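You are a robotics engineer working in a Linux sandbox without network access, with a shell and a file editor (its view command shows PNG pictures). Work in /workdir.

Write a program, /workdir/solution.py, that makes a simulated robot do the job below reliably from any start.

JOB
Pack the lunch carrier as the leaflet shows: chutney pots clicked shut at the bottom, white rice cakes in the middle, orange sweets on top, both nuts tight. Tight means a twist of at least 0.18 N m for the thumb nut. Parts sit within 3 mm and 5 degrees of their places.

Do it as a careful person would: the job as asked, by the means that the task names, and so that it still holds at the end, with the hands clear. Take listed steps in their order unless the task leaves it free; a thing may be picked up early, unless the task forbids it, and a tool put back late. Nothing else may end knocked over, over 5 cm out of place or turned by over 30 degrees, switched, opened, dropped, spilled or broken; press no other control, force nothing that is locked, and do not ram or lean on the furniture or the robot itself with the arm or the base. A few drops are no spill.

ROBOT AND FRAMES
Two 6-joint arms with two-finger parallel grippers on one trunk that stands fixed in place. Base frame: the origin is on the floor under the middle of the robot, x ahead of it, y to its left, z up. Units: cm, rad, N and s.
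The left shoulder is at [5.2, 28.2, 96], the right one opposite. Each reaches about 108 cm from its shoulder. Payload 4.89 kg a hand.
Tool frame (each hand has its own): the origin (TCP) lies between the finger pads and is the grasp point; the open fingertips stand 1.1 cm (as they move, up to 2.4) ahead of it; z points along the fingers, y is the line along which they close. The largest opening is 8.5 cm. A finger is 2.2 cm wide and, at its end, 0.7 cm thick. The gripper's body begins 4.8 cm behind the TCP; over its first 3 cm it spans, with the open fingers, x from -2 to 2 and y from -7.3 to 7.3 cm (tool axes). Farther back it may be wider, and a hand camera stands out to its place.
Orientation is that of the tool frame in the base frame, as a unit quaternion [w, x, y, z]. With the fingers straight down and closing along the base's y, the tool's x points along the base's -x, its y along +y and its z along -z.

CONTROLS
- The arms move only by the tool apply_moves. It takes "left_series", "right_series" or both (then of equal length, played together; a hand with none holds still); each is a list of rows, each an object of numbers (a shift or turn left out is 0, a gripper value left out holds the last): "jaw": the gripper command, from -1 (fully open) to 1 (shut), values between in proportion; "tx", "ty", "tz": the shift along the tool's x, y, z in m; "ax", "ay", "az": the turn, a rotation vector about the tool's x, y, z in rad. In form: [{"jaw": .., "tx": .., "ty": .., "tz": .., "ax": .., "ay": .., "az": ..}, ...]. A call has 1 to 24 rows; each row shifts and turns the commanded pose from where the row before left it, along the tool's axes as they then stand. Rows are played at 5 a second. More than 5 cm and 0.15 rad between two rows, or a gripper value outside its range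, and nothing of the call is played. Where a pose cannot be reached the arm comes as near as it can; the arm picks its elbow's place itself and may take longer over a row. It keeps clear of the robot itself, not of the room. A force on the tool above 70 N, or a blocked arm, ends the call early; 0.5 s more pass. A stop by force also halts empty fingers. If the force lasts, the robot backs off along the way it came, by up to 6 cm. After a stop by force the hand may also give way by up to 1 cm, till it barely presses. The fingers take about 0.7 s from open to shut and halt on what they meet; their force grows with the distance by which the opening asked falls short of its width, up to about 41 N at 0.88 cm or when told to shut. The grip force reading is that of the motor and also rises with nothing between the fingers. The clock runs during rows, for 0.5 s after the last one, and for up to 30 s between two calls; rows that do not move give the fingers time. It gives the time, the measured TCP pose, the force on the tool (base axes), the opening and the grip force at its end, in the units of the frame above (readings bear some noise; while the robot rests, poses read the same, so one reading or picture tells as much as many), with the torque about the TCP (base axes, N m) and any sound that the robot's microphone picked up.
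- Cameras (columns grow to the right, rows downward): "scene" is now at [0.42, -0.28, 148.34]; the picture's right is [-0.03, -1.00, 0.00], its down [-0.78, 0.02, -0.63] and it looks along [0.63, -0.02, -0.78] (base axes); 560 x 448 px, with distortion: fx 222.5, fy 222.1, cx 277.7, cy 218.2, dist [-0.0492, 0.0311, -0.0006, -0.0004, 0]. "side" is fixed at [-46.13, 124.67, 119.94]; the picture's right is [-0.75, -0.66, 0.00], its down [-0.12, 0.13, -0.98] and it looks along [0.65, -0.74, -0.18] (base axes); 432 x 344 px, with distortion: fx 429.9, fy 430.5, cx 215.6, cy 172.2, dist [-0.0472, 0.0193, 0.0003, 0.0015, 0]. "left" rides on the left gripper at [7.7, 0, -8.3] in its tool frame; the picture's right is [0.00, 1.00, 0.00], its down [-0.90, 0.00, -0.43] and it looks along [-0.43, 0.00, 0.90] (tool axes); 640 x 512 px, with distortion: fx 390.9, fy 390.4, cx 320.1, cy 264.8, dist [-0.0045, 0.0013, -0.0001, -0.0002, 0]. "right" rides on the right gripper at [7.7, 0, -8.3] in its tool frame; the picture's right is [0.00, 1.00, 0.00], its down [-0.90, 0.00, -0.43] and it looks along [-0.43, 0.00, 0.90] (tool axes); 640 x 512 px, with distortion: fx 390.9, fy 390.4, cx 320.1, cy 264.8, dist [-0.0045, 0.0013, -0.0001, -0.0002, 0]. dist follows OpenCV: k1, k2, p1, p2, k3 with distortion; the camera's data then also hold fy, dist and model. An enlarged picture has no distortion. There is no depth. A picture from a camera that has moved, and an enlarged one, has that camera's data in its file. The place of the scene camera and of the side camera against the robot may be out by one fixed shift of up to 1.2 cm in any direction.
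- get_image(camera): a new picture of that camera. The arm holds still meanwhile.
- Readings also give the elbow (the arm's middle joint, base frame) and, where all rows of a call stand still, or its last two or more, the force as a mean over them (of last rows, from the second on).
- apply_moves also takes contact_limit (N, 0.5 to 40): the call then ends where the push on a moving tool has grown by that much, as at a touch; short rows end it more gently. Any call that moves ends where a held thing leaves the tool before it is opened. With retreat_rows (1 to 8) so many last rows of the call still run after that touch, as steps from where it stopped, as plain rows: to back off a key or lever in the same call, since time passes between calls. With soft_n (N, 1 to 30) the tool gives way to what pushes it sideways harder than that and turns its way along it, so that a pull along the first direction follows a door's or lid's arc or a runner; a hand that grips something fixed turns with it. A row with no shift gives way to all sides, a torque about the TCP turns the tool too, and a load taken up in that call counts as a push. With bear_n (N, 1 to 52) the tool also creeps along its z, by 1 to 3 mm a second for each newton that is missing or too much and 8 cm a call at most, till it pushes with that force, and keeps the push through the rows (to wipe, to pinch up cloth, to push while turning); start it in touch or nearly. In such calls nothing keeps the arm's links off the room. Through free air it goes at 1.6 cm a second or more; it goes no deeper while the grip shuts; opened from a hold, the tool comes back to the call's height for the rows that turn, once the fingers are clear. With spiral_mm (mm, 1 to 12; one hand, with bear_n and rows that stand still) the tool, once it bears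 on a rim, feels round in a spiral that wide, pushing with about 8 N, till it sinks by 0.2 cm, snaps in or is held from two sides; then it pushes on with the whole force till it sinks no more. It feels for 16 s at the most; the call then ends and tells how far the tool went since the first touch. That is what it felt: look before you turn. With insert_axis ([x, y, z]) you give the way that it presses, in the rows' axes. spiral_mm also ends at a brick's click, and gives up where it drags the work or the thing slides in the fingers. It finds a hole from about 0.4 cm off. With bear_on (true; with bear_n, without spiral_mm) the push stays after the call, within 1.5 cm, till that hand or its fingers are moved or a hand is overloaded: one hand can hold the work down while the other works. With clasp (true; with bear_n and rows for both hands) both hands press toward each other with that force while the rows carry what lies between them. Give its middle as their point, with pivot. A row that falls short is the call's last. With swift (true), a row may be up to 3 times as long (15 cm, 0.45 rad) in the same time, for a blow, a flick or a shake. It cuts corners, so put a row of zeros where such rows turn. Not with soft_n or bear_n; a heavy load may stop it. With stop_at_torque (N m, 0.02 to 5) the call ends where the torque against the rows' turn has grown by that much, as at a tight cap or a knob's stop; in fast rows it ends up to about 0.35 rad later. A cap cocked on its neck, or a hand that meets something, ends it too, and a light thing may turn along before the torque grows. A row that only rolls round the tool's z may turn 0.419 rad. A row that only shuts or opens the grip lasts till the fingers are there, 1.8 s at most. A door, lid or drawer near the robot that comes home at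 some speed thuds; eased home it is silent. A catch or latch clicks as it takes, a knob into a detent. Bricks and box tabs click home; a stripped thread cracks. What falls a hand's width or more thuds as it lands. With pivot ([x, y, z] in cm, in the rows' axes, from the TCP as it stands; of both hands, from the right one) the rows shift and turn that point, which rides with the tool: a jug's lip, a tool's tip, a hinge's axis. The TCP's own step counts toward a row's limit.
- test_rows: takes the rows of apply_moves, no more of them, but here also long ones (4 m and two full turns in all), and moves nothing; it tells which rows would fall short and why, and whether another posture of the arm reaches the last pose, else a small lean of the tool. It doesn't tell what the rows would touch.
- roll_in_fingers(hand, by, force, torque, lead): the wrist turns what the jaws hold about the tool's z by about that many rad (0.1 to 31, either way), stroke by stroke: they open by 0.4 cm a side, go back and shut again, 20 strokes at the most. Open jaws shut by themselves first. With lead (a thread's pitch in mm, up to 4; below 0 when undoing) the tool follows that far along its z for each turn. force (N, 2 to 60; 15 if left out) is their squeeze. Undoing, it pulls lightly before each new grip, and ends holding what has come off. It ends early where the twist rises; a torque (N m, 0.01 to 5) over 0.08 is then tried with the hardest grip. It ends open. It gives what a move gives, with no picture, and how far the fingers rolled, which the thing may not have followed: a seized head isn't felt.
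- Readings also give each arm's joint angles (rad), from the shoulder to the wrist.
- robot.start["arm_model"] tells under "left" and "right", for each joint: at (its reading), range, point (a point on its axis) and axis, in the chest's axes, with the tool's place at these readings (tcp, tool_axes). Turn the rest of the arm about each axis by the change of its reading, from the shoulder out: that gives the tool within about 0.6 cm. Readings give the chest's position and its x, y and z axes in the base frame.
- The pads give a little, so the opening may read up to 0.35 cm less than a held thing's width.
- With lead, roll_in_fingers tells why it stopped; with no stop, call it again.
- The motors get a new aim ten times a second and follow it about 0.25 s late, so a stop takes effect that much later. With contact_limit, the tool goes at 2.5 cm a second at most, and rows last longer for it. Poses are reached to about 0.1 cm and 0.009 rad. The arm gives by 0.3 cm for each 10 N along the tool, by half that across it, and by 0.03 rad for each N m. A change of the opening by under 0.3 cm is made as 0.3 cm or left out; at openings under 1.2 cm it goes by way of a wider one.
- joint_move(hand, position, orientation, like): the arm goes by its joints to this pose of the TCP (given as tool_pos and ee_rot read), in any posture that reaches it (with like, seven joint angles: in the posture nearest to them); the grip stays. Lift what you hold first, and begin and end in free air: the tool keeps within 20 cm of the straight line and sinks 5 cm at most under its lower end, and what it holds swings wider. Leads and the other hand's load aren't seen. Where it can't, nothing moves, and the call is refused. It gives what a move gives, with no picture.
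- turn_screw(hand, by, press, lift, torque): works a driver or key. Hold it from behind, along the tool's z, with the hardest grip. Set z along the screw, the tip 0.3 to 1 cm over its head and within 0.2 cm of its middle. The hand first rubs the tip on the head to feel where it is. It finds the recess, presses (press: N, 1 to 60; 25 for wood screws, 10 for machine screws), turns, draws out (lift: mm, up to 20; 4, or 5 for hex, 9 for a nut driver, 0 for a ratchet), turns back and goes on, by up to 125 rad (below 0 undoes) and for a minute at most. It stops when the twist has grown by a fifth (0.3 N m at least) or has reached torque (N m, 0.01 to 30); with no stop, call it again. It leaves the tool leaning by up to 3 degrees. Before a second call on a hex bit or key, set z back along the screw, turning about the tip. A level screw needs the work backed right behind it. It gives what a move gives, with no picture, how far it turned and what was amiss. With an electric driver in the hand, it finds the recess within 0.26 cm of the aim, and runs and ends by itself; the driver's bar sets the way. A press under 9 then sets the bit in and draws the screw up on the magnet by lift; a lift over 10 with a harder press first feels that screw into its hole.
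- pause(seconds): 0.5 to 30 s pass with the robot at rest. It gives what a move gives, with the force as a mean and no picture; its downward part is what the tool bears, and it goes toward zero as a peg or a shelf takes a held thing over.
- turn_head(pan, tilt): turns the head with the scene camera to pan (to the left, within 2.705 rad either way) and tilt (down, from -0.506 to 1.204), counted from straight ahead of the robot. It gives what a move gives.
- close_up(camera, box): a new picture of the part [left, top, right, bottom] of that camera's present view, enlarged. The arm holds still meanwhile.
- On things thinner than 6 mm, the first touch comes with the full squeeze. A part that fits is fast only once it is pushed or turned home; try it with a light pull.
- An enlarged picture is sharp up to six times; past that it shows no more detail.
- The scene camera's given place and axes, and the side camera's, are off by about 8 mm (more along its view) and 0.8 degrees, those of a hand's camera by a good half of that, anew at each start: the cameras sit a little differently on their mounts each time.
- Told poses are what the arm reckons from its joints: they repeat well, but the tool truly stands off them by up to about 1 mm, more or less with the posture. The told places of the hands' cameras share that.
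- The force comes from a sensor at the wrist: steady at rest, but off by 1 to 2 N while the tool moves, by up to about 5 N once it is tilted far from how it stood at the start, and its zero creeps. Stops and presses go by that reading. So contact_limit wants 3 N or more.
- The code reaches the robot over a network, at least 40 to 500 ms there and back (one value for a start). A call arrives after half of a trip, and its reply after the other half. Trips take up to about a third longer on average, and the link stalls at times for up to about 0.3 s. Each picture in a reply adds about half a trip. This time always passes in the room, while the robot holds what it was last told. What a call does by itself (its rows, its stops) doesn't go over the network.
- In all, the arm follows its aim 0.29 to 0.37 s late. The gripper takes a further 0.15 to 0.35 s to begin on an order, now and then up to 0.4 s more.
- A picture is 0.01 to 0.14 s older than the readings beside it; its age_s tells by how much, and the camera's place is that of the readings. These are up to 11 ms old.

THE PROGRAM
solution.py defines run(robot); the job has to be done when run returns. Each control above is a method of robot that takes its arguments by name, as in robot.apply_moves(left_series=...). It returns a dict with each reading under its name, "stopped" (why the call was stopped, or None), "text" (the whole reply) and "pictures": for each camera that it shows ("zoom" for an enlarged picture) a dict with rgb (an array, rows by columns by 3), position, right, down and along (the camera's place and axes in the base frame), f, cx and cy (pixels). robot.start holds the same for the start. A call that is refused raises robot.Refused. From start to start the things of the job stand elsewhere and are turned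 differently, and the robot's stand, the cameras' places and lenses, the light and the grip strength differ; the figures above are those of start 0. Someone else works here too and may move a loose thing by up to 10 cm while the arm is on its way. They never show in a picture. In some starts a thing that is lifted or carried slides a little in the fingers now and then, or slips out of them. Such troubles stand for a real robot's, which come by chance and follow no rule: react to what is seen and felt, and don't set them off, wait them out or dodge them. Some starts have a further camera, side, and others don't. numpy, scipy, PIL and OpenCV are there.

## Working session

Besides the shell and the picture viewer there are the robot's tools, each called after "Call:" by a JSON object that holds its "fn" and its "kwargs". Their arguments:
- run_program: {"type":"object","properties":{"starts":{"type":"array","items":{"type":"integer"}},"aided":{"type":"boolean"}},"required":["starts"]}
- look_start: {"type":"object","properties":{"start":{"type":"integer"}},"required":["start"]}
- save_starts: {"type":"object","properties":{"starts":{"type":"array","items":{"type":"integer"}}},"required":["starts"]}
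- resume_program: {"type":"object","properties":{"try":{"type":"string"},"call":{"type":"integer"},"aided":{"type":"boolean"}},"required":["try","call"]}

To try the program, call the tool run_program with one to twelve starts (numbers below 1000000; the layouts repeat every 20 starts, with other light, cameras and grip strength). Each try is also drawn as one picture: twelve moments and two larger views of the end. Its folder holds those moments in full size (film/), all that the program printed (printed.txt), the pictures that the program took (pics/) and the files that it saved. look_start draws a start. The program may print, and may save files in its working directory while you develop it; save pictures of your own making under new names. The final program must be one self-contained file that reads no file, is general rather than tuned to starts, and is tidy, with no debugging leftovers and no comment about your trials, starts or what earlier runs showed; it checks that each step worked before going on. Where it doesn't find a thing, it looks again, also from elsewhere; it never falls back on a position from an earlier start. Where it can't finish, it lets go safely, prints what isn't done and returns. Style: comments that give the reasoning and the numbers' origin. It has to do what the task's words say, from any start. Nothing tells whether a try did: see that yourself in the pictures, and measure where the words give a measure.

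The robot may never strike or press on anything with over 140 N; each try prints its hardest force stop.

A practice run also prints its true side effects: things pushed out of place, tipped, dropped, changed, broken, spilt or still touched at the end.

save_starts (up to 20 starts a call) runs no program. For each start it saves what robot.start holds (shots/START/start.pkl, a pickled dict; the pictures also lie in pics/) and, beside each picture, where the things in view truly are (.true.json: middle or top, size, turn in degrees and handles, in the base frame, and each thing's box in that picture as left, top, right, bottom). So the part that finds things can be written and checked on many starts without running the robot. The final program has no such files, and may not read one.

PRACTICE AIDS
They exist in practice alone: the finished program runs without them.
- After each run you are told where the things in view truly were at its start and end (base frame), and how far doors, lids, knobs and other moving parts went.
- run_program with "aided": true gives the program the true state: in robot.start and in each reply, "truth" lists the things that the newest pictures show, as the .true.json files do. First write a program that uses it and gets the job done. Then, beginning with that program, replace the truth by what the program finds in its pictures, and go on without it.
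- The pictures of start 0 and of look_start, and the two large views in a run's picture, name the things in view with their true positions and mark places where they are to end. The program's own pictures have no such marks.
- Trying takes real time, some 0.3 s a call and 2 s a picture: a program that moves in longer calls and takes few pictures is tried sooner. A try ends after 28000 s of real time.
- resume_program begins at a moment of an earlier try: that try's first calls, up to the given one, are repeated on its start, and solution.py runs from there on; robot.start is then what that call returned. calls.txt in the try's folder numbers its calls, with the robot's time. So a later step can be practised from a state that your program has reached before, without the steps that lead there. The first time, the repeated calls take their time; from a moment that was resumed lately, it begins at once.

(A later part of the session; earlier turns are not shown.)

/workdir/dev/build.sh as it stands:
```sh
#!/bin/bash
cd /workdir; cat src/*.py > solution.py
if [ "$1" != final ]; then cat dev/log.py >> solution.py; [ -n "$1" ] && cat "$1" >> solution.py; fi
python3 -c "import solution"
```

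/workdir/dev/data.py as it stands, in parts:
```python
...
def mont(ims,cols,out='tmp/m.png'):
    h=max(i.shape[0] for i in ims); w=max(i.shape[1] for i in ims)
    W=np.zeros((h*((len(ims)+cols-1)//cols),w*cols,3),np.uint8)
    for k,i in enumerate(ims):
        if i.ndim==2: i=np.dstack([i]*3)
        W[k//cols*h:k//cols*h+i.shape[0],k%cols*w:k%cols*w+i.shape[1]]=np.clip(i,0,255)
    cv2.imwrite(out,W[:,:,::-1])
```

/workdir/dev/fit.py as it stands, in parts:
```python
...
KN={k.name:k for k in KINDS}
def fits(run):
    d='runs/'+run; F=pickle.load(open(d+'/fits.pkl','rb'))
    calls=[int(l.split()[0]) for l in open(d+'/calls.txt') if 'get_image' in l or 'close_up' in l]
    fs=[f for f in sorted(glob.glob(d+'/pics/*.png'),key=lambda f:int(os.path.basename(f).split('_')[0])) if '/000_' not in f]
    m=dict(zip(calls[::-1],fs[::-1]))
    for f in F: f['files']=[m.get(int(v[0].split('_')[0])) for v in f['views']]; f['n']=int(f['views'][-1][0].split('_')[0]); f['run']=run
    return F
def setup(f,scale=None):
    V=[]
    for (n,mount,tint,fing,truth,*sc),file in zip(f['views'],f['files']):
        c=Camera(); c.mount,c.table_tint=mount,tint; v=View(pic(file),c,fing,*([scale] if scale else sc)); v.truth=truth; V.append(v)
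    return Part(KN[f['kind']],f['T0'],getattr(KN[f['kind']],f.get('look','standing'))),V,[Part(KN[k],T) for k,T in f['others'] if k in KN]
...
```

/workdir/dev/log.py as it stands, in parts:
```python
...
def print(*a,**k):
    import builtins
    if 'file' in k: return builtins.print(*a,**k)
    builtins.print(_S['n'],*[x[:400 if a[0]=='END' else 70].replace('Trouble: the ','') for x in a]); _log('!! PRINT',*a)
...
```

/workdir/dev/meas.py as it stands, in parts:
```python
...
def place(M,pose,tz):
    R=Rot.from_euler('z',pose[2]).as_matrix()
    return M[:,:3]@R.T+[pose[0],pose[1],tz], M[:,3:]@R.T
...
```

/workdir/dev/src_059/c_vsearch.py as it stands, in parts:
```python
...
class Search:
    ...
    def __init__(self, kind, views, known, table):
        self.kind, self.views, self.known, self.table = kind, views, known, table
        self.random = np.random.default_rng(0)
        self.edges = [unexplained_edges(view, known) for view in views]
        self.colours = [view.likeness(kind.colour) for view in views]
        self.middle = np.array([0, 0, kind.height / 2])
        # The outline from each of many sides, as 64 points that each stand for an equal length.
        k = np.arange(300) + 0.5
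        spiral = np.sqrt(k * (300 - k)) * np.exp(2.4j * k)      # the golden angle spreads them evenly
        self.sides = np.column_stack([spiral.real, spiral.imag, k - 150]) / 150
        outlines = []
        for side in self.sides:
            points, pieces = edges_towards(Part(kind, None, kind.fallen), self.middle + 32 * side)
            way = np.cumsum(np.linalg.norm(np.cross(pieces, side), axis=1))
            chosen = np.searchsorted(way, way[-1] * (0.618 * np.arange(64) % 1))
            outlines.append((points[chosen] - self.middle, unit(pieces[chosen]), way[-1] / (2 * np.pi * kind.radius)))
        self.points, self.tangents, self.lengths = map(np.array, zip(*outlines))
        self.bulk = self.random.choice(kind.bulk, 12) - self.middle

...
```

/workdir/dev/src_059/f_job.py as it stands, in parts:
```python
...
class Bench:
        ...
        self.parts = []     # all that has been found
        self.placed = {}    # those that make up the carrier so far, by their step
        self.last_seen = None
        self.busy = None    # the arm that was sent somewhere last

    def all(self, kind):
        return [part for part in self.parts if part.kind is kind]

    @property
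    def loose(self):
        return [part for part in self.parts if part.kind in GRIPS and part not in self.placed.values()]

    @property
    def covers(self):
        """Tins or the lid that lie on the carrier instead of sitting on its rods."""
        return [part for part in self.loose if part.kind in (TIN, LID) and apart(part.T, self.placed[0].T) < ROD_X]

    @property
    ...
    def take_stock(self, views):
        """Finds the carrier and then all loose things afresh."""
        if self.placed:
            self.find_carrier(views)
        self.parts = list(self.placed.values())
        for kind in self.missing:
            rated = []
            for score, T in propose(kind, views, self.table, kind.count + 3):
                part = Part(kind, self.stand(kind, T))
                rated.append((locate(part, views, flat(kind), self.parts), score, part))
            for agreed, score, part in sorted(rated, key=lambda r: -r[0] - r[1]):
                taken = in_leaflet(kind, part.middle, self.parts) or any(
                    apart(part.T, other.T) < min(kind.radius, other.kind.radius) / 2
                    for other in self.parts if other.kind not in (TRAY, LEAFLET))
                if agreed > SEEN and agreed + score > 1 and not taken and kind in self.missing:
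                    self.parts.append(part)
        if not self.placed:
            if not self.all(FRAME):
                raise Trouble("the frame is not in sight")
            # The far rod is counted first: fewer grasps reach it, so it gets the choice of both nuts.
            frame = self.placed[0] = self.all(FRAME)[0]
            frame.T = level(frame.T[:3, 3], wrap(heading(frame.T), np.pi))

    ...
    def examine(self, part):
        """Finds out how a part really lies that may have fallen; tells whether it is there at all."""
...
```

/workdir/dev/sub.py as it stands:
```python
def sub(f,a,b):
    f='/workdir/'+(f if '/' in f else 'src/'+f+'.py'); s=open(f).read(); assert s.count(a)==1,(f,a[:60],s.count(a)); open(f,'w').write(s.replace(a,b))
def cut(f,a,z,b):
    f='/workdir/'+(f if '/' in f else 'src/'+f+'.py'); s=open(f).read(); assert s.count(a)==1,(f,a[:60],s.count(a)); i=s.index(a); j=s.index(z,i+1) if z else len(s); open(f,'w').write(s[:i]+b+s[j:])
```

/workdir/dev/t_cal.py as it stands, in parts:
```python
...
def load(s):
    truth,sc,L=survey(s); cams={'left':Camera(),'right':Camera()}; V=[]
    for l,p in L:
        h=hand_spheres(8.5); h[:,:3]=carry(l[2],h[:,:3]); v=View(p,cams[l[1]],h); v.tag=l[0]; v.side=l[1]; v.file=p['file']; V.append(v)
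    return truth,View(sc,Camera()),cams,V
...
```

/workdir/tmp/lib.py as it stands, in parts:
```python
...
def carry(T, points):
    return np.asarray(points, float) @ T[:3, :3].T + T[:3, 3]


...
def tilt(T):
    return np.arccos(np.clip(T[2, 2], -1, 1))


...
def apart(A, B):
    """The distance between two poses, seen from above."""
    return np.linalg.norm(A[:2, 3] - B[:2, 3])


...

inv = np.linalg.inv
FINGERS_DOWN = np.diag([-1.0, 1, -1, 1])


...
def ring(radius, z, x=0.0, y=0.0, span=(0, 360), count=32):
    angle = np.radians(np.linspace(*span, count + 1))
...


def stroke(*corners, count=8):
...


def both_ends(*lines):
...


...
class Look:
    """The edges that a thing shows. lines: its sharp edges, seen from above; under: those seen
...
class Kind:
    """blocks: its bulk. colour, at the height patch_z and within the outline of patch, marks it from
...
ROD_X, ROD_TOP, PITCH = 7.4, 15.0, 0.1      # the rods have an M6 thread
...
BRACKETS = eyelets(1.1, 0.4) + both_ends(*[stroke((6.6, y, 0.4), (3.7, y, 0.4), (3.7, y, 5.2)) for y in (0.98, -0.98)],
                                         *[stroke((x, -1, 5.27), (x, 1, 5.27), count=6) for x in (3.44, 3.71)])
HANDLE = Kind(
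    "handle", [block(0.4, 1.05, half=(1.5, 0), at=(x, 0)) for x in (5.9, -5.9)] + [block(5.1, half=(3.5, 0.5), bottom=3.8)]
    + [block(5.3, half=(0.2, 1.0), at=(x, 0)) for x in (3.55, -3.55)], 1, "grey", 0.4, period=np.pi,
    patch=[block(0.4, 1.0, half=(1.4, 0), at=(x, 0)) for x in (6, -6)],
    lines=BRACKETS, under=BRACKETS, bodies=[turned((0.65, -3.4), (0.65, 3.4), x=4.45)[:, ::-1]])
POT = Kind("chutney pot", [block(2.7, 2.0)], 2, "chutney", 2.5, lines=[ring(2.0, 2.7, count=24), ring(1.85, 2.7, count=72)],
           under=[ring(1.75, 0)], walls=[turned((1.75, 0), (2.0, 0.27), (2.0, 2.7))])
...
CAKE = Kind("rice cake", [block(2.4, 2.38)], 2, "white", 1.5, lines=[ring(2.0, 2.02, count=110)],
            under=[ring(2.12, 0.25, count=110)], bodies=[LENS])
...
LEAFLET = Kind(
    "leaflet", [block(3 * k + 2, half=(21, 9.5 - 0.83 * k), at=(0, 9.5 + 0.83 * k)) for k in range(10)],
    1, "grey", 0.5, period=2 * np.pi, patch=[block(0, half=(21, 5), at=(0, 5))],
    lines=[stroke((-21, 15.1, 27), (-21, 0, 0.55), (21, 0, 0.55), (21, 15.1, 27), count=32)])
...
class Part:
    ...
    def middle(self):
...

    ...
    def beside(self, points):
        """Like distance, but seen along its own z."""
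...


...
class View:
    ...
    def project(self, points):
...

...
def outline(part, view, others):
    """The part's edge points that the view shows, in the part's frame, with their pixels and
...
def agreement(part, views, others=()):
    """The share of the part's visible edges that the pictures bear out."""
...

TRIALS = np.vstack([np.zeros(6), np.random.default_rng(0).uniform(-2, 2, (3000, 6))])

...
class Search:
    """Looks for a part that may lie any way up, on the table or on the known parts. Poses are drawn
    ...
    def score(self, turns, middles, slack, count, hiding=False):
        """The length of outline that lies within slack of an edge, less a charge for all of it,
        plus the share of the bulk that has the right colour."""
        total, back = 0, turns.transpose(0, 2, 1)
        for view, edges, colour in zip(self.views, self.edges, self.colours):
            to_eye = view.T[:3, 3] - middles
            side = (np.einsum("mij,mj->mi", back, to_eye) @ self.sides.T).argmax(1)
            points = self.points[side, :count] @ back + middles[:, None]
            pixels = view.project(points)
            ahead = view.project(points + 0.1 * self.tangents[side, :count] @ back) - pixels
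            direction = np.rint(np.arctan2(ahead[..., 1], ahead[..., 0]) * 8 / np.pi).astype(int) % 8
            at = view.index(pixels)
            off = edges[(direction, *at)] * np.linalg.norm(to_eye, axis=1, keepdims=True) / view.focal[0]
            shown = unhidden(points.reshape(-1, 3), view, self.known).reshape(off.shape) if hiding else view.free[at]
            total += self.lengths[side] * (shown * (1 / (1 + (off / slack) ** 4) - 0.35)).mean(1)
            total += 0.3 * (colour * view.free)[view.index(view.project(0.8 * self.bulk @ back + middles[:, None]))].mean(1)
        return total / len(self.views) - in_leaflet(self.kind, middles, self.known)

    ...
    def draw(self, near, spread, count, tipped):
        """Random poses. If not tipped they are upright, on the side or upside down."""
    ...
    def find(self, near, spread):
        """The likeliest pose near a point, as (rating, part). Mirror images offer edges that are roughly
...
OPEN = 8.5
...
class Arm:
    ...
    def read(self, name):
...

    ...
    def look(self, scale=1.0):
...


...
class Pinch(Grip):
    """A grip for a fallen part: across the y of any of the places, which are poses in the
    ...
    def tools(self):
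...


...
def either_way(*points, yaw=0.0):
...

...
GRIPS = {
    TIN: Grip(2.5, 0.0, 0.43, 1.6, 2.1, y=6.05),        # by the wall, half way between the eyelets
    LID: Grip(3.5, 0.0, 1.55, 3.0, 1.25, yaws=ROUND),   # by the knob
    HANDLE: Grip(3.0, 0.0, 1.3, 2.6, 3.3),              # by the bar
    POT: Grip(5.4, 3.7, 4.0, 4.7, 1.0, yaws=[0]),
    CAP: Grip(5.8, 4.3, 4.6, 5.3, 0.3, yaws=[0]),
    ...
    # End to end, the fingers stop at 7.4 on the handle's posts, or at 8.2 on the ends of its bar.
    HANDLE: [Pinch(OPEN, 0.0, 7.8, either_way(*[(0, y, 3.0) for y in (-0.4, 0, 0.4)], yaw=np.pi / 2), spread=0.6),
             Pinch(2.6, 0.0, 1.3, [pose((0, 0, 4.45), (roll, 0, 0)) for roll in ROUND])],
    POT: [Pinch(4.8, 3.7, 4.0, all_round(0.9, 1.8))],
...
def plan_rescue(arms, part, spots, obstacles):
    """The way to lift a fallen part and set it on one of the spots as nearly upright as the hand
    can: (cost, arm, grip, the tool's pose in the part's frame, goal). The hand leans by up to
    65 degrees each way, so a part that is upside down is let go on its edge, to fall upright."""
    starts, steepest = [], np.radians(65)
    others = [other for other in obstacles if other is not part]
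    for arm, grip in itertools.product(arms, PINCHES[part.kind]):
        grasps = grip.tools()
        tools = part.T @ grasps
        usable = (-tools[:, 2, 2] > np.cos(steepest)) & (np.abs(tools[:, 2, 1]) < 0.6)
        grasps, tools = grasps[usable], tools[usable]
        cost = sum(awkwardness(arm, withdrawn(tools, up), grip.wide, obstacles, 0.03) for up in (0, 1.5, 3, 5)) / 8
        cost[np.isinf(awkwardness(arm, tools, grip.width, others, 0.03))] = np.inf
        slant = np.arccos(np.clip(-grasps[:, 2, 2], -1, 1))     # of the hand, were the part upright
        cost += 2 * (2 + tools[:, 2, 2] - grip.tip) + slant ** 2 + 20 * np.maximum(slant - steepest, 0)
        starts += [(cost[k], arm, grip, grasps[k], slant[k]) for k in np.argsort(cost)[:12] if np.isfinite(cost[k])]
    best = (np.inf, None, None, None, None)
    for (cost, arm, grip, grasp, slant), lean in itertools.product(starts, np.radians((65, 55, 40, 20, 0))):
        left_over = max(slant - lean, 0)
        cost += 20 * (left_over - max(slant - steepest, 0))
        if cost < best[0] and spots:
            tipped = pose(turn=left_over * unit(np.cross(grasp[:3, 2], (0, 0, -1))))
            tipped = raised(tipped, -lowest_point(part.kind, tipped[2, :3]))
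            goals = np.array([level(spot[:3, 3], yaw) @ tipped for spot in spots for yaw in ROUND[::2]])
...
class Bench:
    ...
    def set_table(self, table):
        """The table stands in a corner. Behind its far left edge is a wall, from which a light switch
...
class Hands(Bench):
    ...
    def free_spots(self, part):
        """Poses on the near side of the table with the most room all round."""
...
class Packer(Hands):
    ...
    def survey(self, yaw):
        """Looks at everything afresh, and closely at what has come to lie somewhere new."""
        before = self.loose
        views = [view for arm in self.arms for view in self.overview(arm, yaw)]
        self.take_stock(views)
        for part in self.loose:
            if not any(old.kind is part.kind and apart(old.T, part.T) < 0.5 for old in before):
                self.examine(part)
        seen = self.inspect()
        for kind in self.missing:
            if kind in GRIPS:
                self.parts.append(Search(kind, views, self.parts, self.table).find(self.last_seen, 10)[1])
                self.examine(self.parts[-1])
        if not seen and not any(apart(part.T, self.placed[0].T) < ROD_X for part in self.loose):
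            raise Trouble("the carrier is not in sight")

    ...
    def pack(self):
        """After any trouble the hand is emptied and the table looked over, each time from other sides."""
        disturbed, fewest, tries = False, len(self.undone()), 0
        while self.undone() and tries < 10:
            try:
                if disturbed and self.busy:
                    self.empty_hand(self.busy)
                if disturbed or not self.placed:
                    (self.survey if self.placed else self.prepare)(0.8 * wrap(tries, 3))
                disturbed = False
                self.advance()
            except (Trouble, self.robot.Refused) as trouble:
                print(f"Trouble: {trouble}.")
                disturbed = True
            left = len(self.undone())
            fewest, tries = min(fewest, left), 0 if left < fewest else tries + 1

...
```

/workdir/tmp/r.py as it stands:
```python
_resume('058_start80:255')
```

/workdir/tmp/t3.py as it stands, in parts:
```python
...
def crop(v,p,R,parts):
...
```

View /workdir/tmp/m.png

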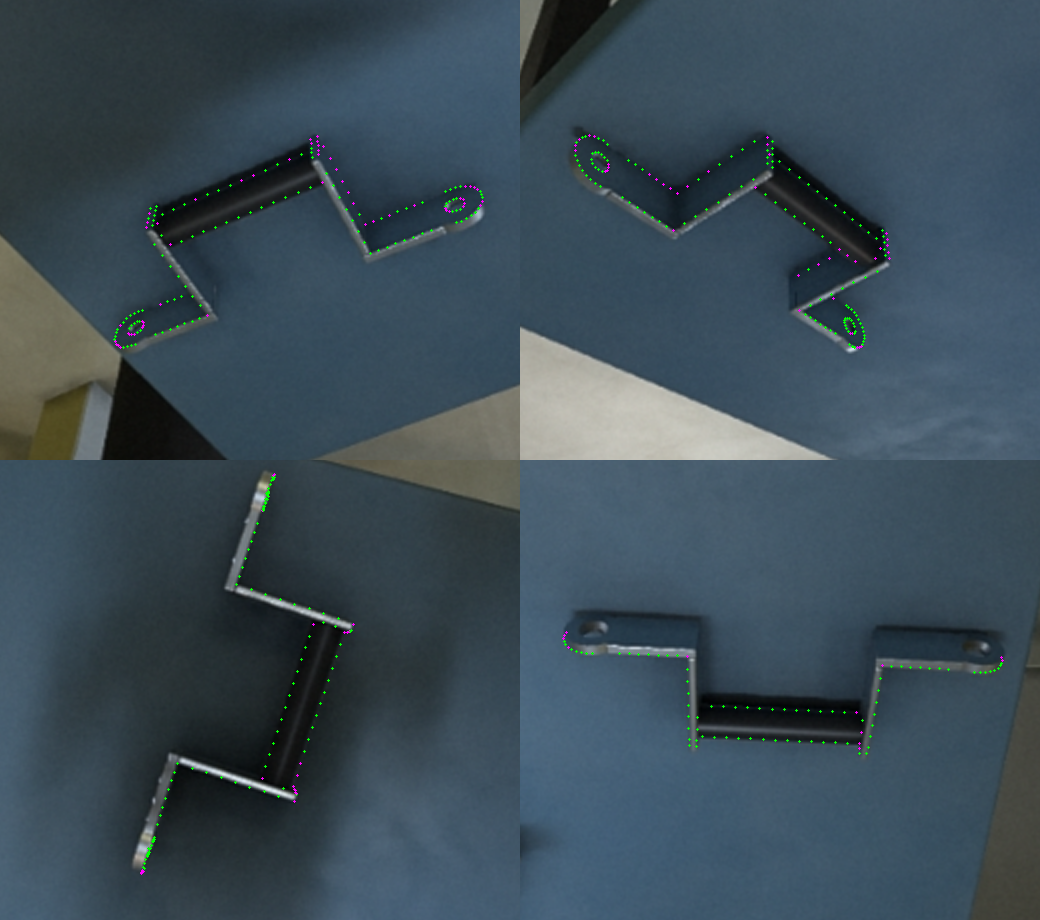

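```bash
cd /workdir && cat > dev/t_wide.py <<'E'
import sys; sys.path.insert(0,'dev')
from fit import *
import re
def cases():
    out=[]
    for d in sorted(glob.glob('runs/04*')+glob.glob('runs/05[0789]_*')+glob.glob('runs/06*')):
        if not os.path.exists(d+'/log.txt') or not os.path.exists(d+'/ck.pkl'): continue
        R=[float(x) for x in re.findall(r'  search .* score (-?[\d.]+)',open(d+'/log.txt').read())]
        if not R: continue
        F=[f for f in fits(d[5:]) if f['by']=='search']; ck=pickle.load(open(d+'/ck.pkl','rb')); t=ck[max(ck)]['table']
        for f,r in zip(F,R): f['r']=r; f['table']=t
        for i,f in enumerate(F):
            if None in f['files'] or '058_start80' in d and f['n']>400: continue
            g=[g for g in F[i:] if g['kind']==f['kind'] and len(g['views'])<=4 and g['r']>=.2]
            f['true']=g[0]['T'] if g else None; out.append(f)
    return out
def table_of(f): return Part(Kind('table',f['table'][1]),f['table'][0])
if __name__=='__main__':
    C=cases(); pickle.dump(C,open('tmp/wide.pkl','wb'))
    for f in C:
        if len(f['views'])>4:
            k=KN[f['kind']]; m=lambda T:Part(k,T).middle
            print(f['run'],f['n'],f['kind'],'r',f['r'],*(['true',m(f['true']).round(0),'t%d'%np.degrees(tilt(f['true'])),'fell %.0f'%np.linalg.norm((m(f['true'])-f['T0'][:3,3])[:2]),'err %.1f'%np.linalg.norm(m(f['T'])-m(f['true']))] if f['true'] is not None else []))
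    print('close',sorted((f['r'],f['kind'][-4:]) for f in C if len(f['views'])<=4 and f['r']<.45))
E
OMP_NUM_THREADS=1 python3 dev/t_wide.py
```

```text
050_start37 276 rice cake r 0.05 true [ 79. -35.  76.] t21 fell 32 err 49.6
057_start76 453 carrier lid r 0.42 true [71.  1. 88.] t0 fell 1 err 0.0
058_start80 366 rice cake r 0.31 true [69. 19. 75.] t7 fell 0 err 0.0
058_start82 853 thumb nut r 0.34 true [64. 11. 89.] t141 fell 0 err 0.0
058_start82 1010 thumb nut r 0.23 true [66. 10. 89.] t88 fell 2 err 0.1
058_start82 1125 thumb nut r 0.26 true [66. 10. 89.] t89 fell 2 err 0.1
058_start84 225 handle r 0.17 true [72.  9. 75.] t92 fell 3 err 0.1
059_start80 275 rice cake r 0.57 true [69. 19. 75.] t168 fell 21 err 0.1
059_start80 331 rice cake r 0.09 true [47.  1. 76.] t75 fell 0 err 0.4
060_start101 568 handle r 0.12 true [62. -8. 75.] t92 fell 3 err 27.8
060_start101 598 handle r 0.03 true [62. -8. 75.] t92 fell 3 err 27.0
060_start101 628 handle r 0.17 true [62. -8. 75.] t92 fell 3 err 0.0
060_start101 699 handle r 0.14 true [49.  4. 75.] t91 fell 2 err 0.1
060_start101 742 handle r 0.14 true [49.  3. 75.] t91 fell 0 err 33.1
060_start101 773 handle r 0.13 true [49.  3. 75.] t91 fell 0 err 37.3
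060_start101 803 handle r 0.14 true [49.  3. 75.] t91 fell 0 err 0.0
060_start101 847 handle r 0.17 true [54.  2. 75.] t90 fell 5 err 0.1
close [(0.03, 'ndle'), (0.04, 'cake'), (0.07, 'ndle'), (0.08, 'ndle'), (0.08, 'ndle'), (0.25, 'ndle'), (0.26, 'ndle'), (0.26, 'ndle'), (0.27, 'ndle'), (0.28, 'ndle'), (0.3, 'ndle'), (0.44, ' nut')]
```

```bash
cd /workdir && cat > tmp/t7.py <<'E'
import sys; sys.path.insert(0,'dev')
from t_wide import *
C=[f for f in pickle.load(open('tmp/wide.pkl','rb')) if f['kind']=='handle'][int(sys.argv[1])::2]
old=HANDLE.fallen
inner=both_ends(*[stroke((7.4,y,0),(3.44,y,0),(3.44,y,5.2)) for y in(.98,-.98)])
strips=both_ends(*[stroke((7.4,y,z),(x,y,z),(x,y,5.2),count=12) for y in(.98,-.98) for x,z in((3.44,0),(3.7,.4))])
L2=strips+both_ends(ring(1.1,.4,ROD_X,span=(-90,90),count=12))
looks=[old,Look(BRACKETS+inner,old.bodies,BRACKETS+inner),Look(L2,old.bodies,L2)]
for f in C:
    p,V,O=setup(f); s='%s %d v%d r%.2f'%(f['run'][-3:],f['n'],len(V),f['r'])
    for HANDLE.fallen in looks if len(V)>4 else looks[1:]:
        r,q=Search(HANDLE,V,O,table_of(f)).find(f['T0'][:3,3],3 if len(V)>4 else f['freedom'])
        s+=' | %.2f q%.2f e%.1f t%.0f'%(r,agreement(q,V,O),np.linalg.norm(q.middle-Part(HANDLE,f['true']).middle),np.degrees(tilt(q.T)))
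    print(s,flush=True)
E
export OMP_NUM_THREADS=1 OPENBLAS_NUM_THREADS=1; python3 tmp/t7.py 0 > tmp/a.txt 2>&1 & python3 tmp/t7.py 1 > tmp/b.txt 2>&1; wait; sort -k3,3 -k2n tmp/a.txt tmp/b.txt
```

```text
t84 236 v4 r0.25 | 0.42 q0.79 e0.0 t92 | 0.50 q0.85 e0.0 t92
t84 264 v4 r0.62 | 0.67 q0.89 e0.0 t0 | 0.52 q0.83 e0.0 t0
t45 453 v4 r0.57 | 0.61 q0.90 e0.0 t0 | 0.48 q0.85 e0.0 t1
101 579 v4 r0.07 | 0.11 q0.56 e27.7 t30 | 0.06 q0.44 e27.3 t26
t98 580 v4 r0.52 | 0.56 q0.85 e0.0 t0 | 0.44 q0.81 e0.0 t0
101 609 v4 r0.03 | 0.03 q0.27 e29.6 t90 | 0.05 q0.37 e27.9 t30
101 639 v4 r0.26 | 0.43 q0.78 e0.0 t92 | 0.49 q0.85 e0.0 t92
101 665 v4 r0.27 | 0.41 q0.75 e0.0 t90 | 0.48 q0.82 e0.0 t90
101 711 v4 r0.30 | 0.44 q0.79 e0.0 t91 | 0.46 q0.82 e0.0 t91
101 753 v4 r0.08 | 0.05 q0.37 e34.8 t34 | 0.05 q0.37 e33.7 t32
101 784 v4 r0.08 | 0.06 q0.39 e35.0 t35 | 0.06 q0.43 e33.2 t28
101 815 v4 r0.26 | 0.43 q0.78 e0.0 t91 | 0.45 q0.82 e0.0 t91
101 859 v4 r0.28 | 0.43 q0.78 e0.0 t91 | 0.45 q0.81 e0.0 t91
101 886 v4 r0.57 | 0.65 q0.90 e0.0 t0 | 0.48 q0.83 e0.0 t0
t84 225 v8 r0.17 | 0.17 q0.70 e0.1 t91 | 0.27 q0.74 e0.1 t91 | 0.37 q0.86 e0.1 t91
101 568 v8 r0.12 | 0.10 q0.67 e0.2 t89 | 0.20 q0.77 e0.1 t92 | 0.26 q0.86 e0.1 t91
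101 598 v8 r0.03 | 0.07 q0.56 e0.9 t90 | 0.22 q0.76 e0.1 t91 | 0.29 q0.88 e0.1 t91
101 628 v8 r0.17 | 0.17 q0.72 e0.0 t93 | 0.28 q0.77 e0.1 t93 | 0.34 q0.85 e0.1 t92
101 699 v8 r0.14 | 0.14 q0.74 e0.1 t92 | 0.20 q0.78 e0.1 t91 | 0.25 q0.86 e0.1 t91
101 742 v8 r0.14 | 0.09 q0.69 e1.2 t84 | 0.13 q0.81 e0.1 t94 | 0.18 q0.87 e0.1 t94
101 773 v8 r0.13 | 0.10 q0.69 e0.1 t93 | 0.19 q0.77 e0.2 t92 | 0.21 q0.81 e0.1 t92
101 803 v8 r0.14 | 0.14 q0.74 e0.0 t91 | 0.19 q0.77 e0.1 t91 | 0.23 q0.84 e0.1 t91
101 847 v8 r0.17 | 0.11 q0.64 e0.2 t88 | 0.27 q0.81 e0.2 t93 | 0.31 q0.87 e0.1 t92
```

```bash
cd /workdir && cat > tmp/e.py <<'E'
import sys; sys.path.insert(0,'dev')
from sub import *
sub('b_parts','''POT = Kind("chutney pot"''','''# On its side, its faces mirror the table; what shows are the bar and the bright edges of the sheet.
SHEET = both_ends(ring(1.1, 0.4, ROD_X, span=(-90, 90), count=12), *[
    stroke((ROD_X, y, z), (x, y, z), (x, y, 5.2), count=12) for y in (0.98, -0.98) for x, z in ((3.44, 0), (3.7, 0.4))])
HANDLE.fallen = Look(SHEET, HANDLE.standing.bodies, SHEET)
POT = Kind("chutney pot"''')
sub('a_head','''inv = np.linalg.inv
''','''inv = np.linalg.inv
RANDOM = np.random.default_rng(0)
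''')
sub('c_vision','np.random.default_rng(0).uniform','RANDOM.uniform')
s=open('src/c_vsearch.py').read().replace('        self.random = np.random.default_rng(0)\n','').replace('self.random.','RANDOM.'); open('src/c_vsearch.py','w').write(s)
sub('c_vision','''    @property
    def T(self):''','''    def mask(self, corners):
        cv2.fillPoly(self.free, [np.int32(self.project(corners))], 0)

    @property
    def T(self):''')
cut('g_pack','''        for kind in self.missing:
            if kind in GRIPS:''','        if not seen and not any','''        for kind in self.missing:
            if kind in GRIPS:
                self.seek(kind, views)
''')
open('src/f_job.py','a').write('''
    def seek(self, kind, views):
        """Looks for a lost part right under where it was last seen, and then wherever it may have rolled.
        That leaves out the leaflet, whose drawings offer edges for any outline."""
        for spread in (3, 10):
            self.parts.append(Search(kind, views, self.parts, self.table).find(self.last_seen, spread)[1])
            if self.examine(self.parts[-1]):
                return
            for view, leaflet in itertools.product(views, self.all(LEAFLET)):
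                view.mask(carry(leaflet.T, leaflet.look.lines[0]))
''')
cut('e_plan','    HANDLE: [Pinch(OPEN','             Pinch(2.6','''    HANDLE: [*[Pinch(OPEN, 0.0, 7.8, either_way((0, 0, 3.0), yaw=np.pi / 2), tip, spread=0.6) for tip in (0.3, 0.8)],
''')
sub('e_plan','''    starts, steepest = [], np.radians(65)
''','''    starts, steepest = [], np.radians(65)
    whim = RANDOM.normal(0, 0.5, 3)     # favours another side each time, so that a grasp that fails is not repeated
''')
sub('e_plan','''cost += 2 * (2 + tools[:, 2, 2] - grip.tip) + slant ** 2 + 20 * np.maximum(slant - steepest, 0)
''','''cost += 2 * (2 + tools[:, 2, 2] - grip.tip) + tools[:, :3, 2] @ whim
        cost += slant ** 2 + 20 * np.maximum(slant - steepest, 0)
''')
sub('g_pack','tries < 10','tries < 20')
E
python3 tmp/e.py; dev/build.sh; for x in 95:161 99:269 102:183; do awk -v n=${x#*:} '$1>=n-16 && $1<=n+45' runs/060_start${x%:*}/log.txt | grep "fit reach\|limit': 5\|examined\|plan " | sed 's/  */ /g' | cut -c1-110 | head -7; echo; done
```

```text
 147 319.0 fit reach pot lid q 0.97 c 1.00 moved [-0. 0.05 0. ] [0. 0. 0.] 
 151 326.8 apply r {'contact_limit': 5} [81.1, -9.45, 76.41] F [-0.3, -0.2, 0.9] Mz 0.0 w 5.8 g 0.1 
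 192 427.6 examined True pot lid[83.1 -0. 73.9]
 194 437.7 plan pot lid [87.93 -6.1 ] cost 2.92 right lean -0 yaw 70 -> 47 [70.87 3.66 76.85] 0.2s
 194 437.7 plan pot lid [83.09 -0.01] cost 2.70 right lean -0 yaw 55 -> 47 [70.87 3.66 76.85] 0.2s
 199 451.7 fit reach pot lid q 0.99 c 1.00 moved [0.08 0.02 0. ] [0. 0. 0.] 
 203 459.5 apply r {'contact_limit': 5} [83.11, 0.12, 76.43] F [0.3, -0.9, 0.9] Mz -0.01 w 5.8 g 0.1 

 255 459.0 fit reach rice cake q 0.85 moved [0.01 0.02 0. ] [0. 0. 0.] 
 259 465.5 apply r {'contact_limit': 5} [75.32, -27.3, 77.26] F [0.3, -0.3, 0.6] Mz 0.01 w 6.01 g 0.1 
 298 552.3 examined True rice cake[ 71.9 -22.1 74.4]
 300 562.6 plan rice cake [ 69.36 -32.69] cost 2.00 right lean -0 yaw 0 -> 44 [65.3 -2.06 79.13] 0.1s
 300 562.6 plan rice cake [ 71.92 -22.06] cost 2.00 right lean -0 yaw 31 -> 44 [65.3 -2.06 79.13] 0.1s
 303 568.9 fit reach rice cake q 0.89 moved [ 0.04 -0.01 0. ] [0. 0. 0.] 
 305 573.2 apply r {'contact_limit': 5} [69.42, -32.68, 77.28] F [0.5, -0.6, 0.5] Mz 0.02 w 6.01 g 0.1 

 169 341.3 fit reach pot lid q 0.98 c 1.00 moved [-0.04 0.03 0. ] [ 0. 0. -0.] 
 173 348.9 apply r {'contact_limit': 5} [79.36, -2.5, 76.51] F [-0.3, -0.1, -0.1] Mz 0.03 w 5.83 g 0.0 
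 213 443.8 examined True pot lid[86. 3.8 74. ]
 215 453.7 plan pot lid [86.01 3.78] cost 2.70 left lean -0 yaw 55 -> 47 [67.13 4.43 76.89] 0.1s
 218 460.6 fit reach pot lid q 1.00 c 1.00 moved [-0. 0. 0.] [ 0. 0. -0.] 
 222 468.1 apply l {'contact_limit': 5} [86.04, 3.79, 76.48] F [0.7, 1.1, 1.2] Mz 0.01 w 5.81 g 0.1 
```

```bash
cd /workdir && cat > tmp/t7.py <<'E'
import sys; sys.path.insert(0,'dev')
from t_wide import *
import types
start=pickle.load(open('shots/0/start.pkl','rb'))
C=pickle.load(open('tmp/wide.pkl','rb')); k=int(sys.argv[1])
for f in [f for f in C if len(f['views'])>4][k::2]:
    p,V,O=setup(f); s='%s %d %s r%.2f'%(f['run'][-3:],f['n'],f['kind'][-6:],f['r'])
    for sp in(3,10):
        r,q=Search(p.kind,V,O,table_of(f)).find(f['T0'][:3,3],sp)
        s+=' | %.2f e%.1f t%.0f'%(r,np.linalg.norm(q.middle-Part(p.kind,f['true']).middle),np.degrees(tilt(q.T)))
        for v in V: [v.mask(carry(o.T,o.look.lines[0])) for o in O if o.kind is LEAFLET]
    print(s,flush=True)
for f in [f for f in C if len(f['views'])<=4 and f['r']>.2 and tilt(f['T'])>.2][k::2]:
    p,V,O=setup(f); q=Part(p.kind,f['T'],p.kind.fallen); b=Packer(types.SimpleNamespace(start=start)); b.set_table(table_of(f)); b.parts=O+[q]; s='P %s %d %s t%.0f'%(f['run'][-3:],f['n'],f['kind'][-6:],np.degrees(tilt(q.T)))
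    for _ in range(3):
        c,arm,grip,grasp,goal=plan_rescue(b.arms,q,b.free_spots(q),b.obstacles)
        s+=' | %.1f'%c+(' %s w%.1f %.1f %.0f>%.0f t%.0f'%(arm.side[0],grip.width,grip.tip,*(np.degrees(tilt(T@grasp@FINGERS_DOWN)) for T in(q.T,goal)),np.degrees(tilt(goal))) if arm else '')
    print(s,flush=True)
E
export OMP_NUM_THREADS=1 OPENBLAS_NUM_THREADS=1; python3 tmp/t7.py 0 > tmp/a.txt 2>&1 & python3 tmp/t7.py 1 > tmp/b.txt 2>&1; wait; sort tmp/a.txt tmp/b.txt
```

```text
101 568 handle r0.12 | 0.25 e0.1 t92 | 0.25 e0.1 t91
101 598 handle r0.03 | 0.30 e0.1 t91 | 0.29 e0.1 t91
101 628 handle r0.17 | 0.33 e0.1 t92 | 0.31 e0.1 t92
101 699 handle r0.14 | 0.26 e0.1 t91 | 0.25 e0.1 t91
101 742 handle r0.14 | 0.17 e0.2 t94 | 0.16 e0.1 t94
101 773 handle r0.13 | 0.21 e0.1 t92 | 0.19 e0.1 t92
101 803 handle r0.14 | 0.23 e0.1 t91 | 0.23 e0.1 t91
101 847 handle r0.17 | 0.34 e0.2 t92 | 0.30 e0.1 t92
P 101 639 handle t92 | 16.8 l w1.3 0.4 51>65 t31 | 17.4 l w1.3 0.4 51>65 t31 | 17.0 l w1.3 0.4 51>65 t31
P 101 665 handle t90 | 2.3 l w7.8 0.8 60>30 t0 | 2.9 l w7.8 0.8 60>30 t0 | 3.0 r w7.8 0.8 40>50 t0
P 101 711 handle t91 | 2.0 r w7.8 0.8 51>40 t0 | 1.4 r w7.8 0.8 51>40 t0 | 1.8 r w7.8 0.8 51>40 t0
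P 101 815 handle t92 | 1.4 l w7.8 0.8 62>30 t0 | 2.5 r w7.8 0.8 42>50 t0 | 2.6 r w7.8 0.8 52>40 t0
P 101 859 handle t91 | 1.7 r w7.8 0.8 41>50 t0 | 2.1 r w7.8 0.8 41>50 t0 | 1.6 r w7.8 0.8 41>50 t0
P 102 255 ot lid t179 | 27.6 r w4.6 0.4 59>65 t55 | 26.0 r w4.6 0.4 59>65 t55 | 26.1 r w4.6 0.4 59>65 t55
P t37 348 e cake t21 | 2.0 r w4.3 0.9 12>10 t0 | 1.6 r w4.3 0.9 8>20 t0 | 1.7 r w4.3 0.9 8>20 t0
P t80 295 e cake t169 | 35.3 l w4.3 0.5 51>65 t75 | 34.8 l w4.3 0.5 51>65 t75 | 35.3 l w4.3 0.5 51>65 t75
P t80 342 e cake t76 | 3.3 r w4.3 0.9 46>30 t0 | 3.3 r w4.3 0.5 36>40 t0 | 2.5 r w4.3 0.9 46>30 t0
P t82 1021 mb nut t89 | 22.6 l w2.6 0.4 4>40 t50 | 22.0 l w2.6 0.4 4>40 t50 | 22.7 l w2.6 0.4 4>40 t50
P t82 1136 mb nut t89 | 20.8 l w2.6 0.4 23>20 t50 | 21.7 l w2.6 0.4 23>20 t50 | 21.5 l w2.6 0.4 23>20 t50
P t82 677 mb nut t179 | 42.2 l w2.6 0.4 60>20 t100 | 42.0 r w2.6 0.4 60>20 t100 | 41.5 l w2.6 0.4 60>20 t100
P t82 864 mb nut t141 | 9.8 l w2.6 0.4 61>65 t15 | 10.2 l w2.6 0.4 61>65 t15 | 9.6 l w2.6 0.4 61>65 t15
P t84 236 handle t92 | 5.6 r w7.8 0.3 22>65 t5 | 5.1 r w7.8 0.3 22>65 t5 | 5.0 r w7.8 0.3 22>65 t5
t37 276 e cake r0.05 | 0.05 e49.4 t129 | 0.04 e50.0 t80
t76 453 er lid r0.42 | 0.42 e0.0 t0 | 0.38 e0.0 t0
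t80 275 e cake r0.57 | 0.28 e0.3 t16 | 0.57 e0.1 t168
t80 331 e cake r0.09 | 0.14 e0.1 t73 | 0.14 e0.1 t73
t80 366 e cake r0.31 | 0.34 e0.1 t165 | 0.34 e0.1 t165
t82 1010 mb nut r0.23 | 0.22 e0.1 t87 | 0.24 e0.1 t87
t82 1125 mb nut r0.26 | 0.26 e0.1 t89 | 0.26 e0.1 t88
t82 853 mb nut r0.34 | 0.33 e0.0 t141 | 0.33 e0.0 t142
t84 225 handle r0.17 | 0.42 e0.1 t91 | 0.37 e0.1 t91
```

```bash
cd /workdir && cat > tmp/t7.py <<'E'
import sys; sys.path.insert(0,'dev')
from t_wide import *
f=[f for f in pickle.load(open('tmp/wide.pkl','rb')) if f['n']==276 and f['run'][-2:]=='37'][0]
p,V,O=setup(f); t=Part(CAKE,f['true']); print([(o.kind.name,o.middle.round(1)) for o in O if apart(o.T,t.T)<9])
for v in V: [v.mask(carry(o.T,o.look.lines[0])) for o in O if o.kind is LEAFLET]
S=Search(CAKE,V,O,table_of(f))
for near,sp in((t.middle,1),(f['T0'][:3,3],10),(f['T0'][:3,3],16),(f['T0'][:3,3],16),(f['T0'][:3,3],20)):
    r,q=S.find(near,sp); print(sp,'%.2f'%r,q.middle,'t%.0f'%np.degrees(tilt(q.T)))
mont([crop(v,t,7,220,dots=False) for v in V],4)
E
OMP_NUM_THREADS=1 python3 tmp/t7.py
```

```text
[('tray', array([ 85.9, -31.5,  74.6])), ('rice cake', array([ 85.4, -33.8,  75.6]))]
1 0.04 [ 78.23 -35.93  77.56] t67
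10 0.03 [64.27 12.66 75.99] t100
16 0.05 [64.18 12.61 75.88] t75
16 0.04 [64.17 12.42 76.01] t82
20 0.04 [64.16 12.54 75.92] t77
```

View /workdir/tmp/m.png

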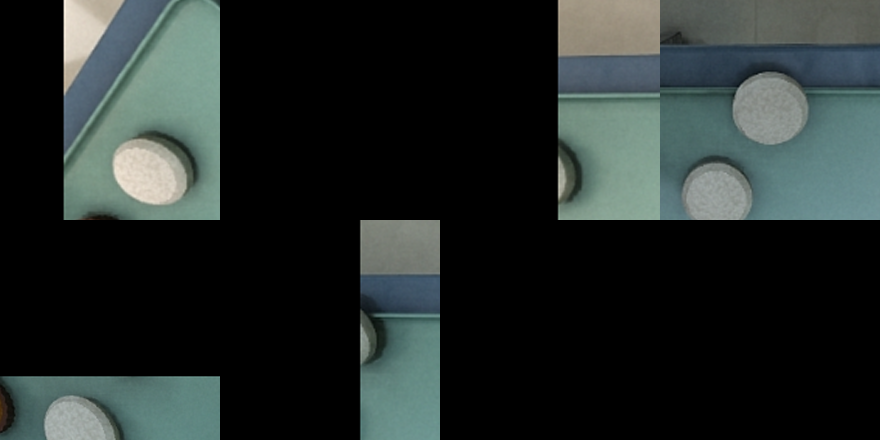

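```bash
cd /workdir && cat > tmp/e.py <<'E'
import sys; sys.path.insert(0,'dev')
from sub import *
sub('c_vsearch','''plus the share of the bulk that has the right colour."""
        total, back = 0, turns''','''plus the share of the bulk that has the right colour; a mean over the pictures that cover the place."""
        total, covering, back = 0, 0, turns''')
sub('c_vsearch','''        return total / len(self.views) - in_leaflet''','''            covering += view.free[at].mean(1)
        return total / np.maximum(covering, 2) - in_leaflet''')
E
python3 tmp/e.py; dev/build.sh; cat > tmp/t7.py <<'E'
import sys; sys.path.insert(0,'dev')
from t_wide import *
C=pickle.load(open('tmp/wide.pkl','rb')); k=int(sys.argv[1])
for f in [f for f in C if len(f['views'])>4][k::2]:
    p,V,O=setup(f); s='%s %d %s r%.2f'%(f['run'][-3:],f['n'],f['kind'][-6:],f['r'])
    for sp in(3,12):
        r,q=Search(p.kind,V,O,table_of(f)).find(f['T0'][:3,3],sp)
        s+=' | %.2f e%.1f t%.0f'%(r,np.linalg.norm(q.middle-Part(p.kind,f['true']).middle),np.degrees(tilt(q.T)))
        for v in V: [v.mask(carry(o.T,o.look.lines[0])) for o in O if o.kind is LEAFLET]
    print(s,flush=True)
s=''
for f in [f for f in C if len(f['views'])<=4 and (f['r']<.55 or tilt(f['T'])>.2) and '058_start80' not in f['run']][k::2]:
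    p,V,O=setup(f); r,q=Search(p.kind,V,O,table_of(f)).find(f['T0'][:3,3],f['freedom'])
    s+=' | %s %.2f>%.2f e%.1f'%(f['kind'][-3:],f['r'],r,np.linalg.norm(q.middle-Part(p.kind,f['T']).middle))
print(s)
E
export OMP_NUM_THREADS=1 OPENBLAS_NUM_THREADS=1; python3 tmp/t7.py 0 > tmp/a.txt 2>&1 & python3 tmp/t7.py 1 > tmp/b.txt 2>&1; wait; sort tmp/a.txt tmp/b.txt
```

```text
 | ake 0.04>0.04 e0.2 | nut 0.82>0.81 e0.0 | nut 0.44>0.43 e0.0 | dle 0.25>0.50 e0.0 | ake 0.47>0.46 e0.0 | dle 0.03>0.06 e1.7 | dle 0.27>0.44 e0.0 | dle 0.08>0.07 e1.8 | dle 0.26>0.48 e0.0 | lid 1.28>1.34 e0.0
 | ake 0.66>0.65 e0.0 | nut 0.68>0.69 e0.0 | nut 0.51>0.50 e0.0 | ake 1.07>1.05 e0.0 | dle 0.07>0.07 e1.8 | dle 0.26>0.52 e0.0 | dle 0.30>0.43 e0.0 | dle 0.08>0.07 e0.3 | dle 0.28>0.46 e0.0 | dle 0.52>0.43 e0.0
101 568 handle r0.12 | 0.44 e0.1 t91 | 0.37 e0.1 t91
101 598 handle r0.03 | 0.46 e0.1 t91 | 0.41 e0.1 t91
101 628 handle r0.17 | 0.44 e0.0 t93 | 0.46 e0.1 t93
101 699 handle r0.14 | 0.45 e0.1 t91 | 0.46 e0.1 t91
101 742 handle r0.14 | 0.51 e0.2 t94 | 0.52 e0.1 t93
101 773 handle r0.13 | 0.45 e0.1 t92 | 0.43 e0.1 t92
101 803 handle r0.14 | 0.41 e0.1 t91 | 0.45 e0.1 t91
101 847 handle r0.17 | 0.53 e0.2 t93 | 0.56 e0.1 t92
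t37 276 e cake r0.05 | 0.04 e49.4 t55 | 0.15 e54.1 t112
t76 453 er lid r0.42 | 0.69 e0.0 t0 | 0.71 e0.0 t0
t80 275 e cake r0.57 | 0.90 e0.1 t168 | 0.91 e0.1 t168
t80 331 e cake r0.09 | 0.55 e0.1 t73 | 0.56 e0.1 t73
t80 366 e cake r0.31 | 0.84 e0.1 t165 | 0.86 e0.1 t166
t82 1010 mb nut r0.23 | 0.35 e0.1 t87 | 0.35 e0.1 t87
t82 1125 mb nut r0.26 | 0.41 e0.1 t89 | 0.42 e0.1 t89
t82 853 mb nut r0.34 | 0.57 e0.0 t141 | 0.57 e0.0 t141
t84 225 handle r0.17 | 0.45 e0.1 t91 | 0.44 e0.1 t91
```

```bash
cd /workdir && cat > tmp/t7.py <<'E'
import sys; sys.path.insert(0,'dev')
from t_wide import *
f=[f for f in pickle.load(open('tmp/wide.pkl','rb')) if f['n']==276 and f['run'][-2:]=='37'][0]
p,V,O=setup(f); t=Part(CAKE,f['true']); tb=table_of(f); print(tb.beside(t.middle),tb.T[:2,3],tb.kind.blocks,f['T0'][:3,3])
print([len(outline(t,v,O)[0]) for v in V], agreement(t,V,O))
for v in V: [v.mask(carry(o.T,o.look.lines[0])) for o in O if o.kind is LEAFLET]
print([len(outline(t,v,O)[0]) for v in V])
S=Search(CAKE,V,O,tb)
for near,sp in((t.middle,1),(f['T0'][:3,3],20)):
    r,q=S.find(near,sp); print(sp,'%.2f'%r,q.middle,'t%.0f'%np.degrees(tilt(q.T)))
mont([draw(v,[t,q],.42) for v in V],4)
E
OMP_NUM_THREADS=1 python3 tmp/t7.py
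```

```text
-2.7041643165352625 [86.12 -3.13] [(0, 0, np.float64(30.75914192199707), np.float64(36.239219665527344), 0.0, np.float64(-74.014313637311), 0, inf)] [77.17 -3.25 80.93]
[162, 0, 63, 188, 0, 17] 0.39767441860465114
[162, 0, 63, 188, 0, 17]
1 0.08 [ 78.29 -35.95  77.41] t66
20 0.15 [46.21  8.7  76.29] t68
```

View /workdir/tmp/m.png

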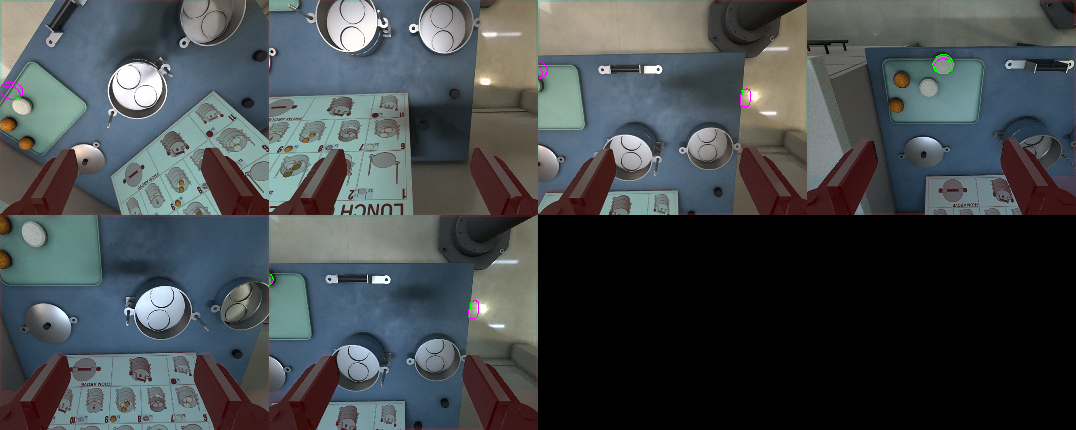

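```bash
cd /workdir && sed -i 's/for spread in (3, 10):/for spread in (3, 12):/' src/f_job.py && echo "_resume('060_start101:549')" > tmp/r.py && dev/build.sh tmp/r.py
```

```text
(no output)
```

Call:
{"fn": "resume_program", "kwargs": {"try": "060_start101", "call": 549}}

```text
start 101: the program ran to its end; ended at 2355 s after 696 calls; force stops 0; side effects: none; picture: runs/061_start101/film.png
truly, at the start (base frame, cm): carrier frame middle [71.9, -3.5, 81.5], turned -41.0 degrees; lunch tin middle [60.6, -15.0, 76.2], turned -41.0 degrees; lunch tin middle [44.8, 0.5, 76.2], turned -52.0 degrees; lunch tin middle [58.7, 11.0, 76.2], turned -52.0 degrees; carrier lid middle [95.3, -20.3, 75.2], turned -39.0 degrees; carrier handle middle [79.2, 3.6, 76.6], turned -52.0 degrees; chutney pot middle [71.4, -25.2, 75.7], turned 106.0 degrees; rice cake middle [75.9, -33.6, 75.6], turned 130.0 degrees; sweet ball middle [84.0, -37.0, 76.0], turned -160.0 degrees; chutney pot middle [79.0, -21.3, 75.7], turned -166.0 degrees; rice cake middle [82.0, -28.5, 75.6], turned 130.0 degrees; sweet ball middle [93.6, -37.7, 75.6], turned 79.0 degrees; pot lid middle [82.1, -13.1, 74.6], turned 151.0 degrees; thumb nut middle [67.7, 20.3, 74.9], turned -21.0 degrees; pot lid middle [89.3, -7.4, 74.6], turned 137.0 degrees; thumb nut middle [70.3, 14.1, 74.9], turned 79.0 degrees
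truly, at the end (base frame, cm): carrier frame middle [72.0, -3.2, 81.5], turned -44.0 degrees; lunch tin middle [72.0, -3.2, 76.8], turned -44.0 degrees; lunch tin middle [71.9, -3.0, 81.0], turned -44.0 degrees; lunch tin middle [72.0, -3.1, 85.1], turned -44.0 degrees; carrier lid middle [72.0, -3.2, 88.1], turned -45.0 degrees; carrier handle middle [72.1, -3.2, 90.3], turned -45.0 degrees; chutney pot middle [70.1, -5.4, 76.3], turned 153.0 degrees; rice cake middle [74.4, -1.2, 80.4], turned 168.0 degrees; sweet ball middle [74.7, -1.4, 84.9], turned -107.0 degrees; chutney pot middle [74.2, -1.1, 76.3], turned -160.0 degrees; rice cake middle [70.0, -5.3, 80.4], turned 126.0 degrees; thumb nut middle [77.2, -8.3, 88.9], turned 34.0 degrees; pot lid middle [70.1, -5.4, 77.4], turned 144.0 degrees; thumb nut middle [66.7, 2.0, 89.3], turned -163.0 degrees; light switch rocker middle [69.6, 48.4, 119.3], turned to 7.0 degrees (shut -7.0, open 7.0)
truly, parts that move: light switch rocker turns from -7 (shut) to 7 (open) degrees: 7 at the start, 7 to 7 on the way, 7 at the end
619 handle has slipped out.
663 handle has slipped out.
705 handle has slipped out.
784 handle does not go down.
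1245 The carrier is packed.
```

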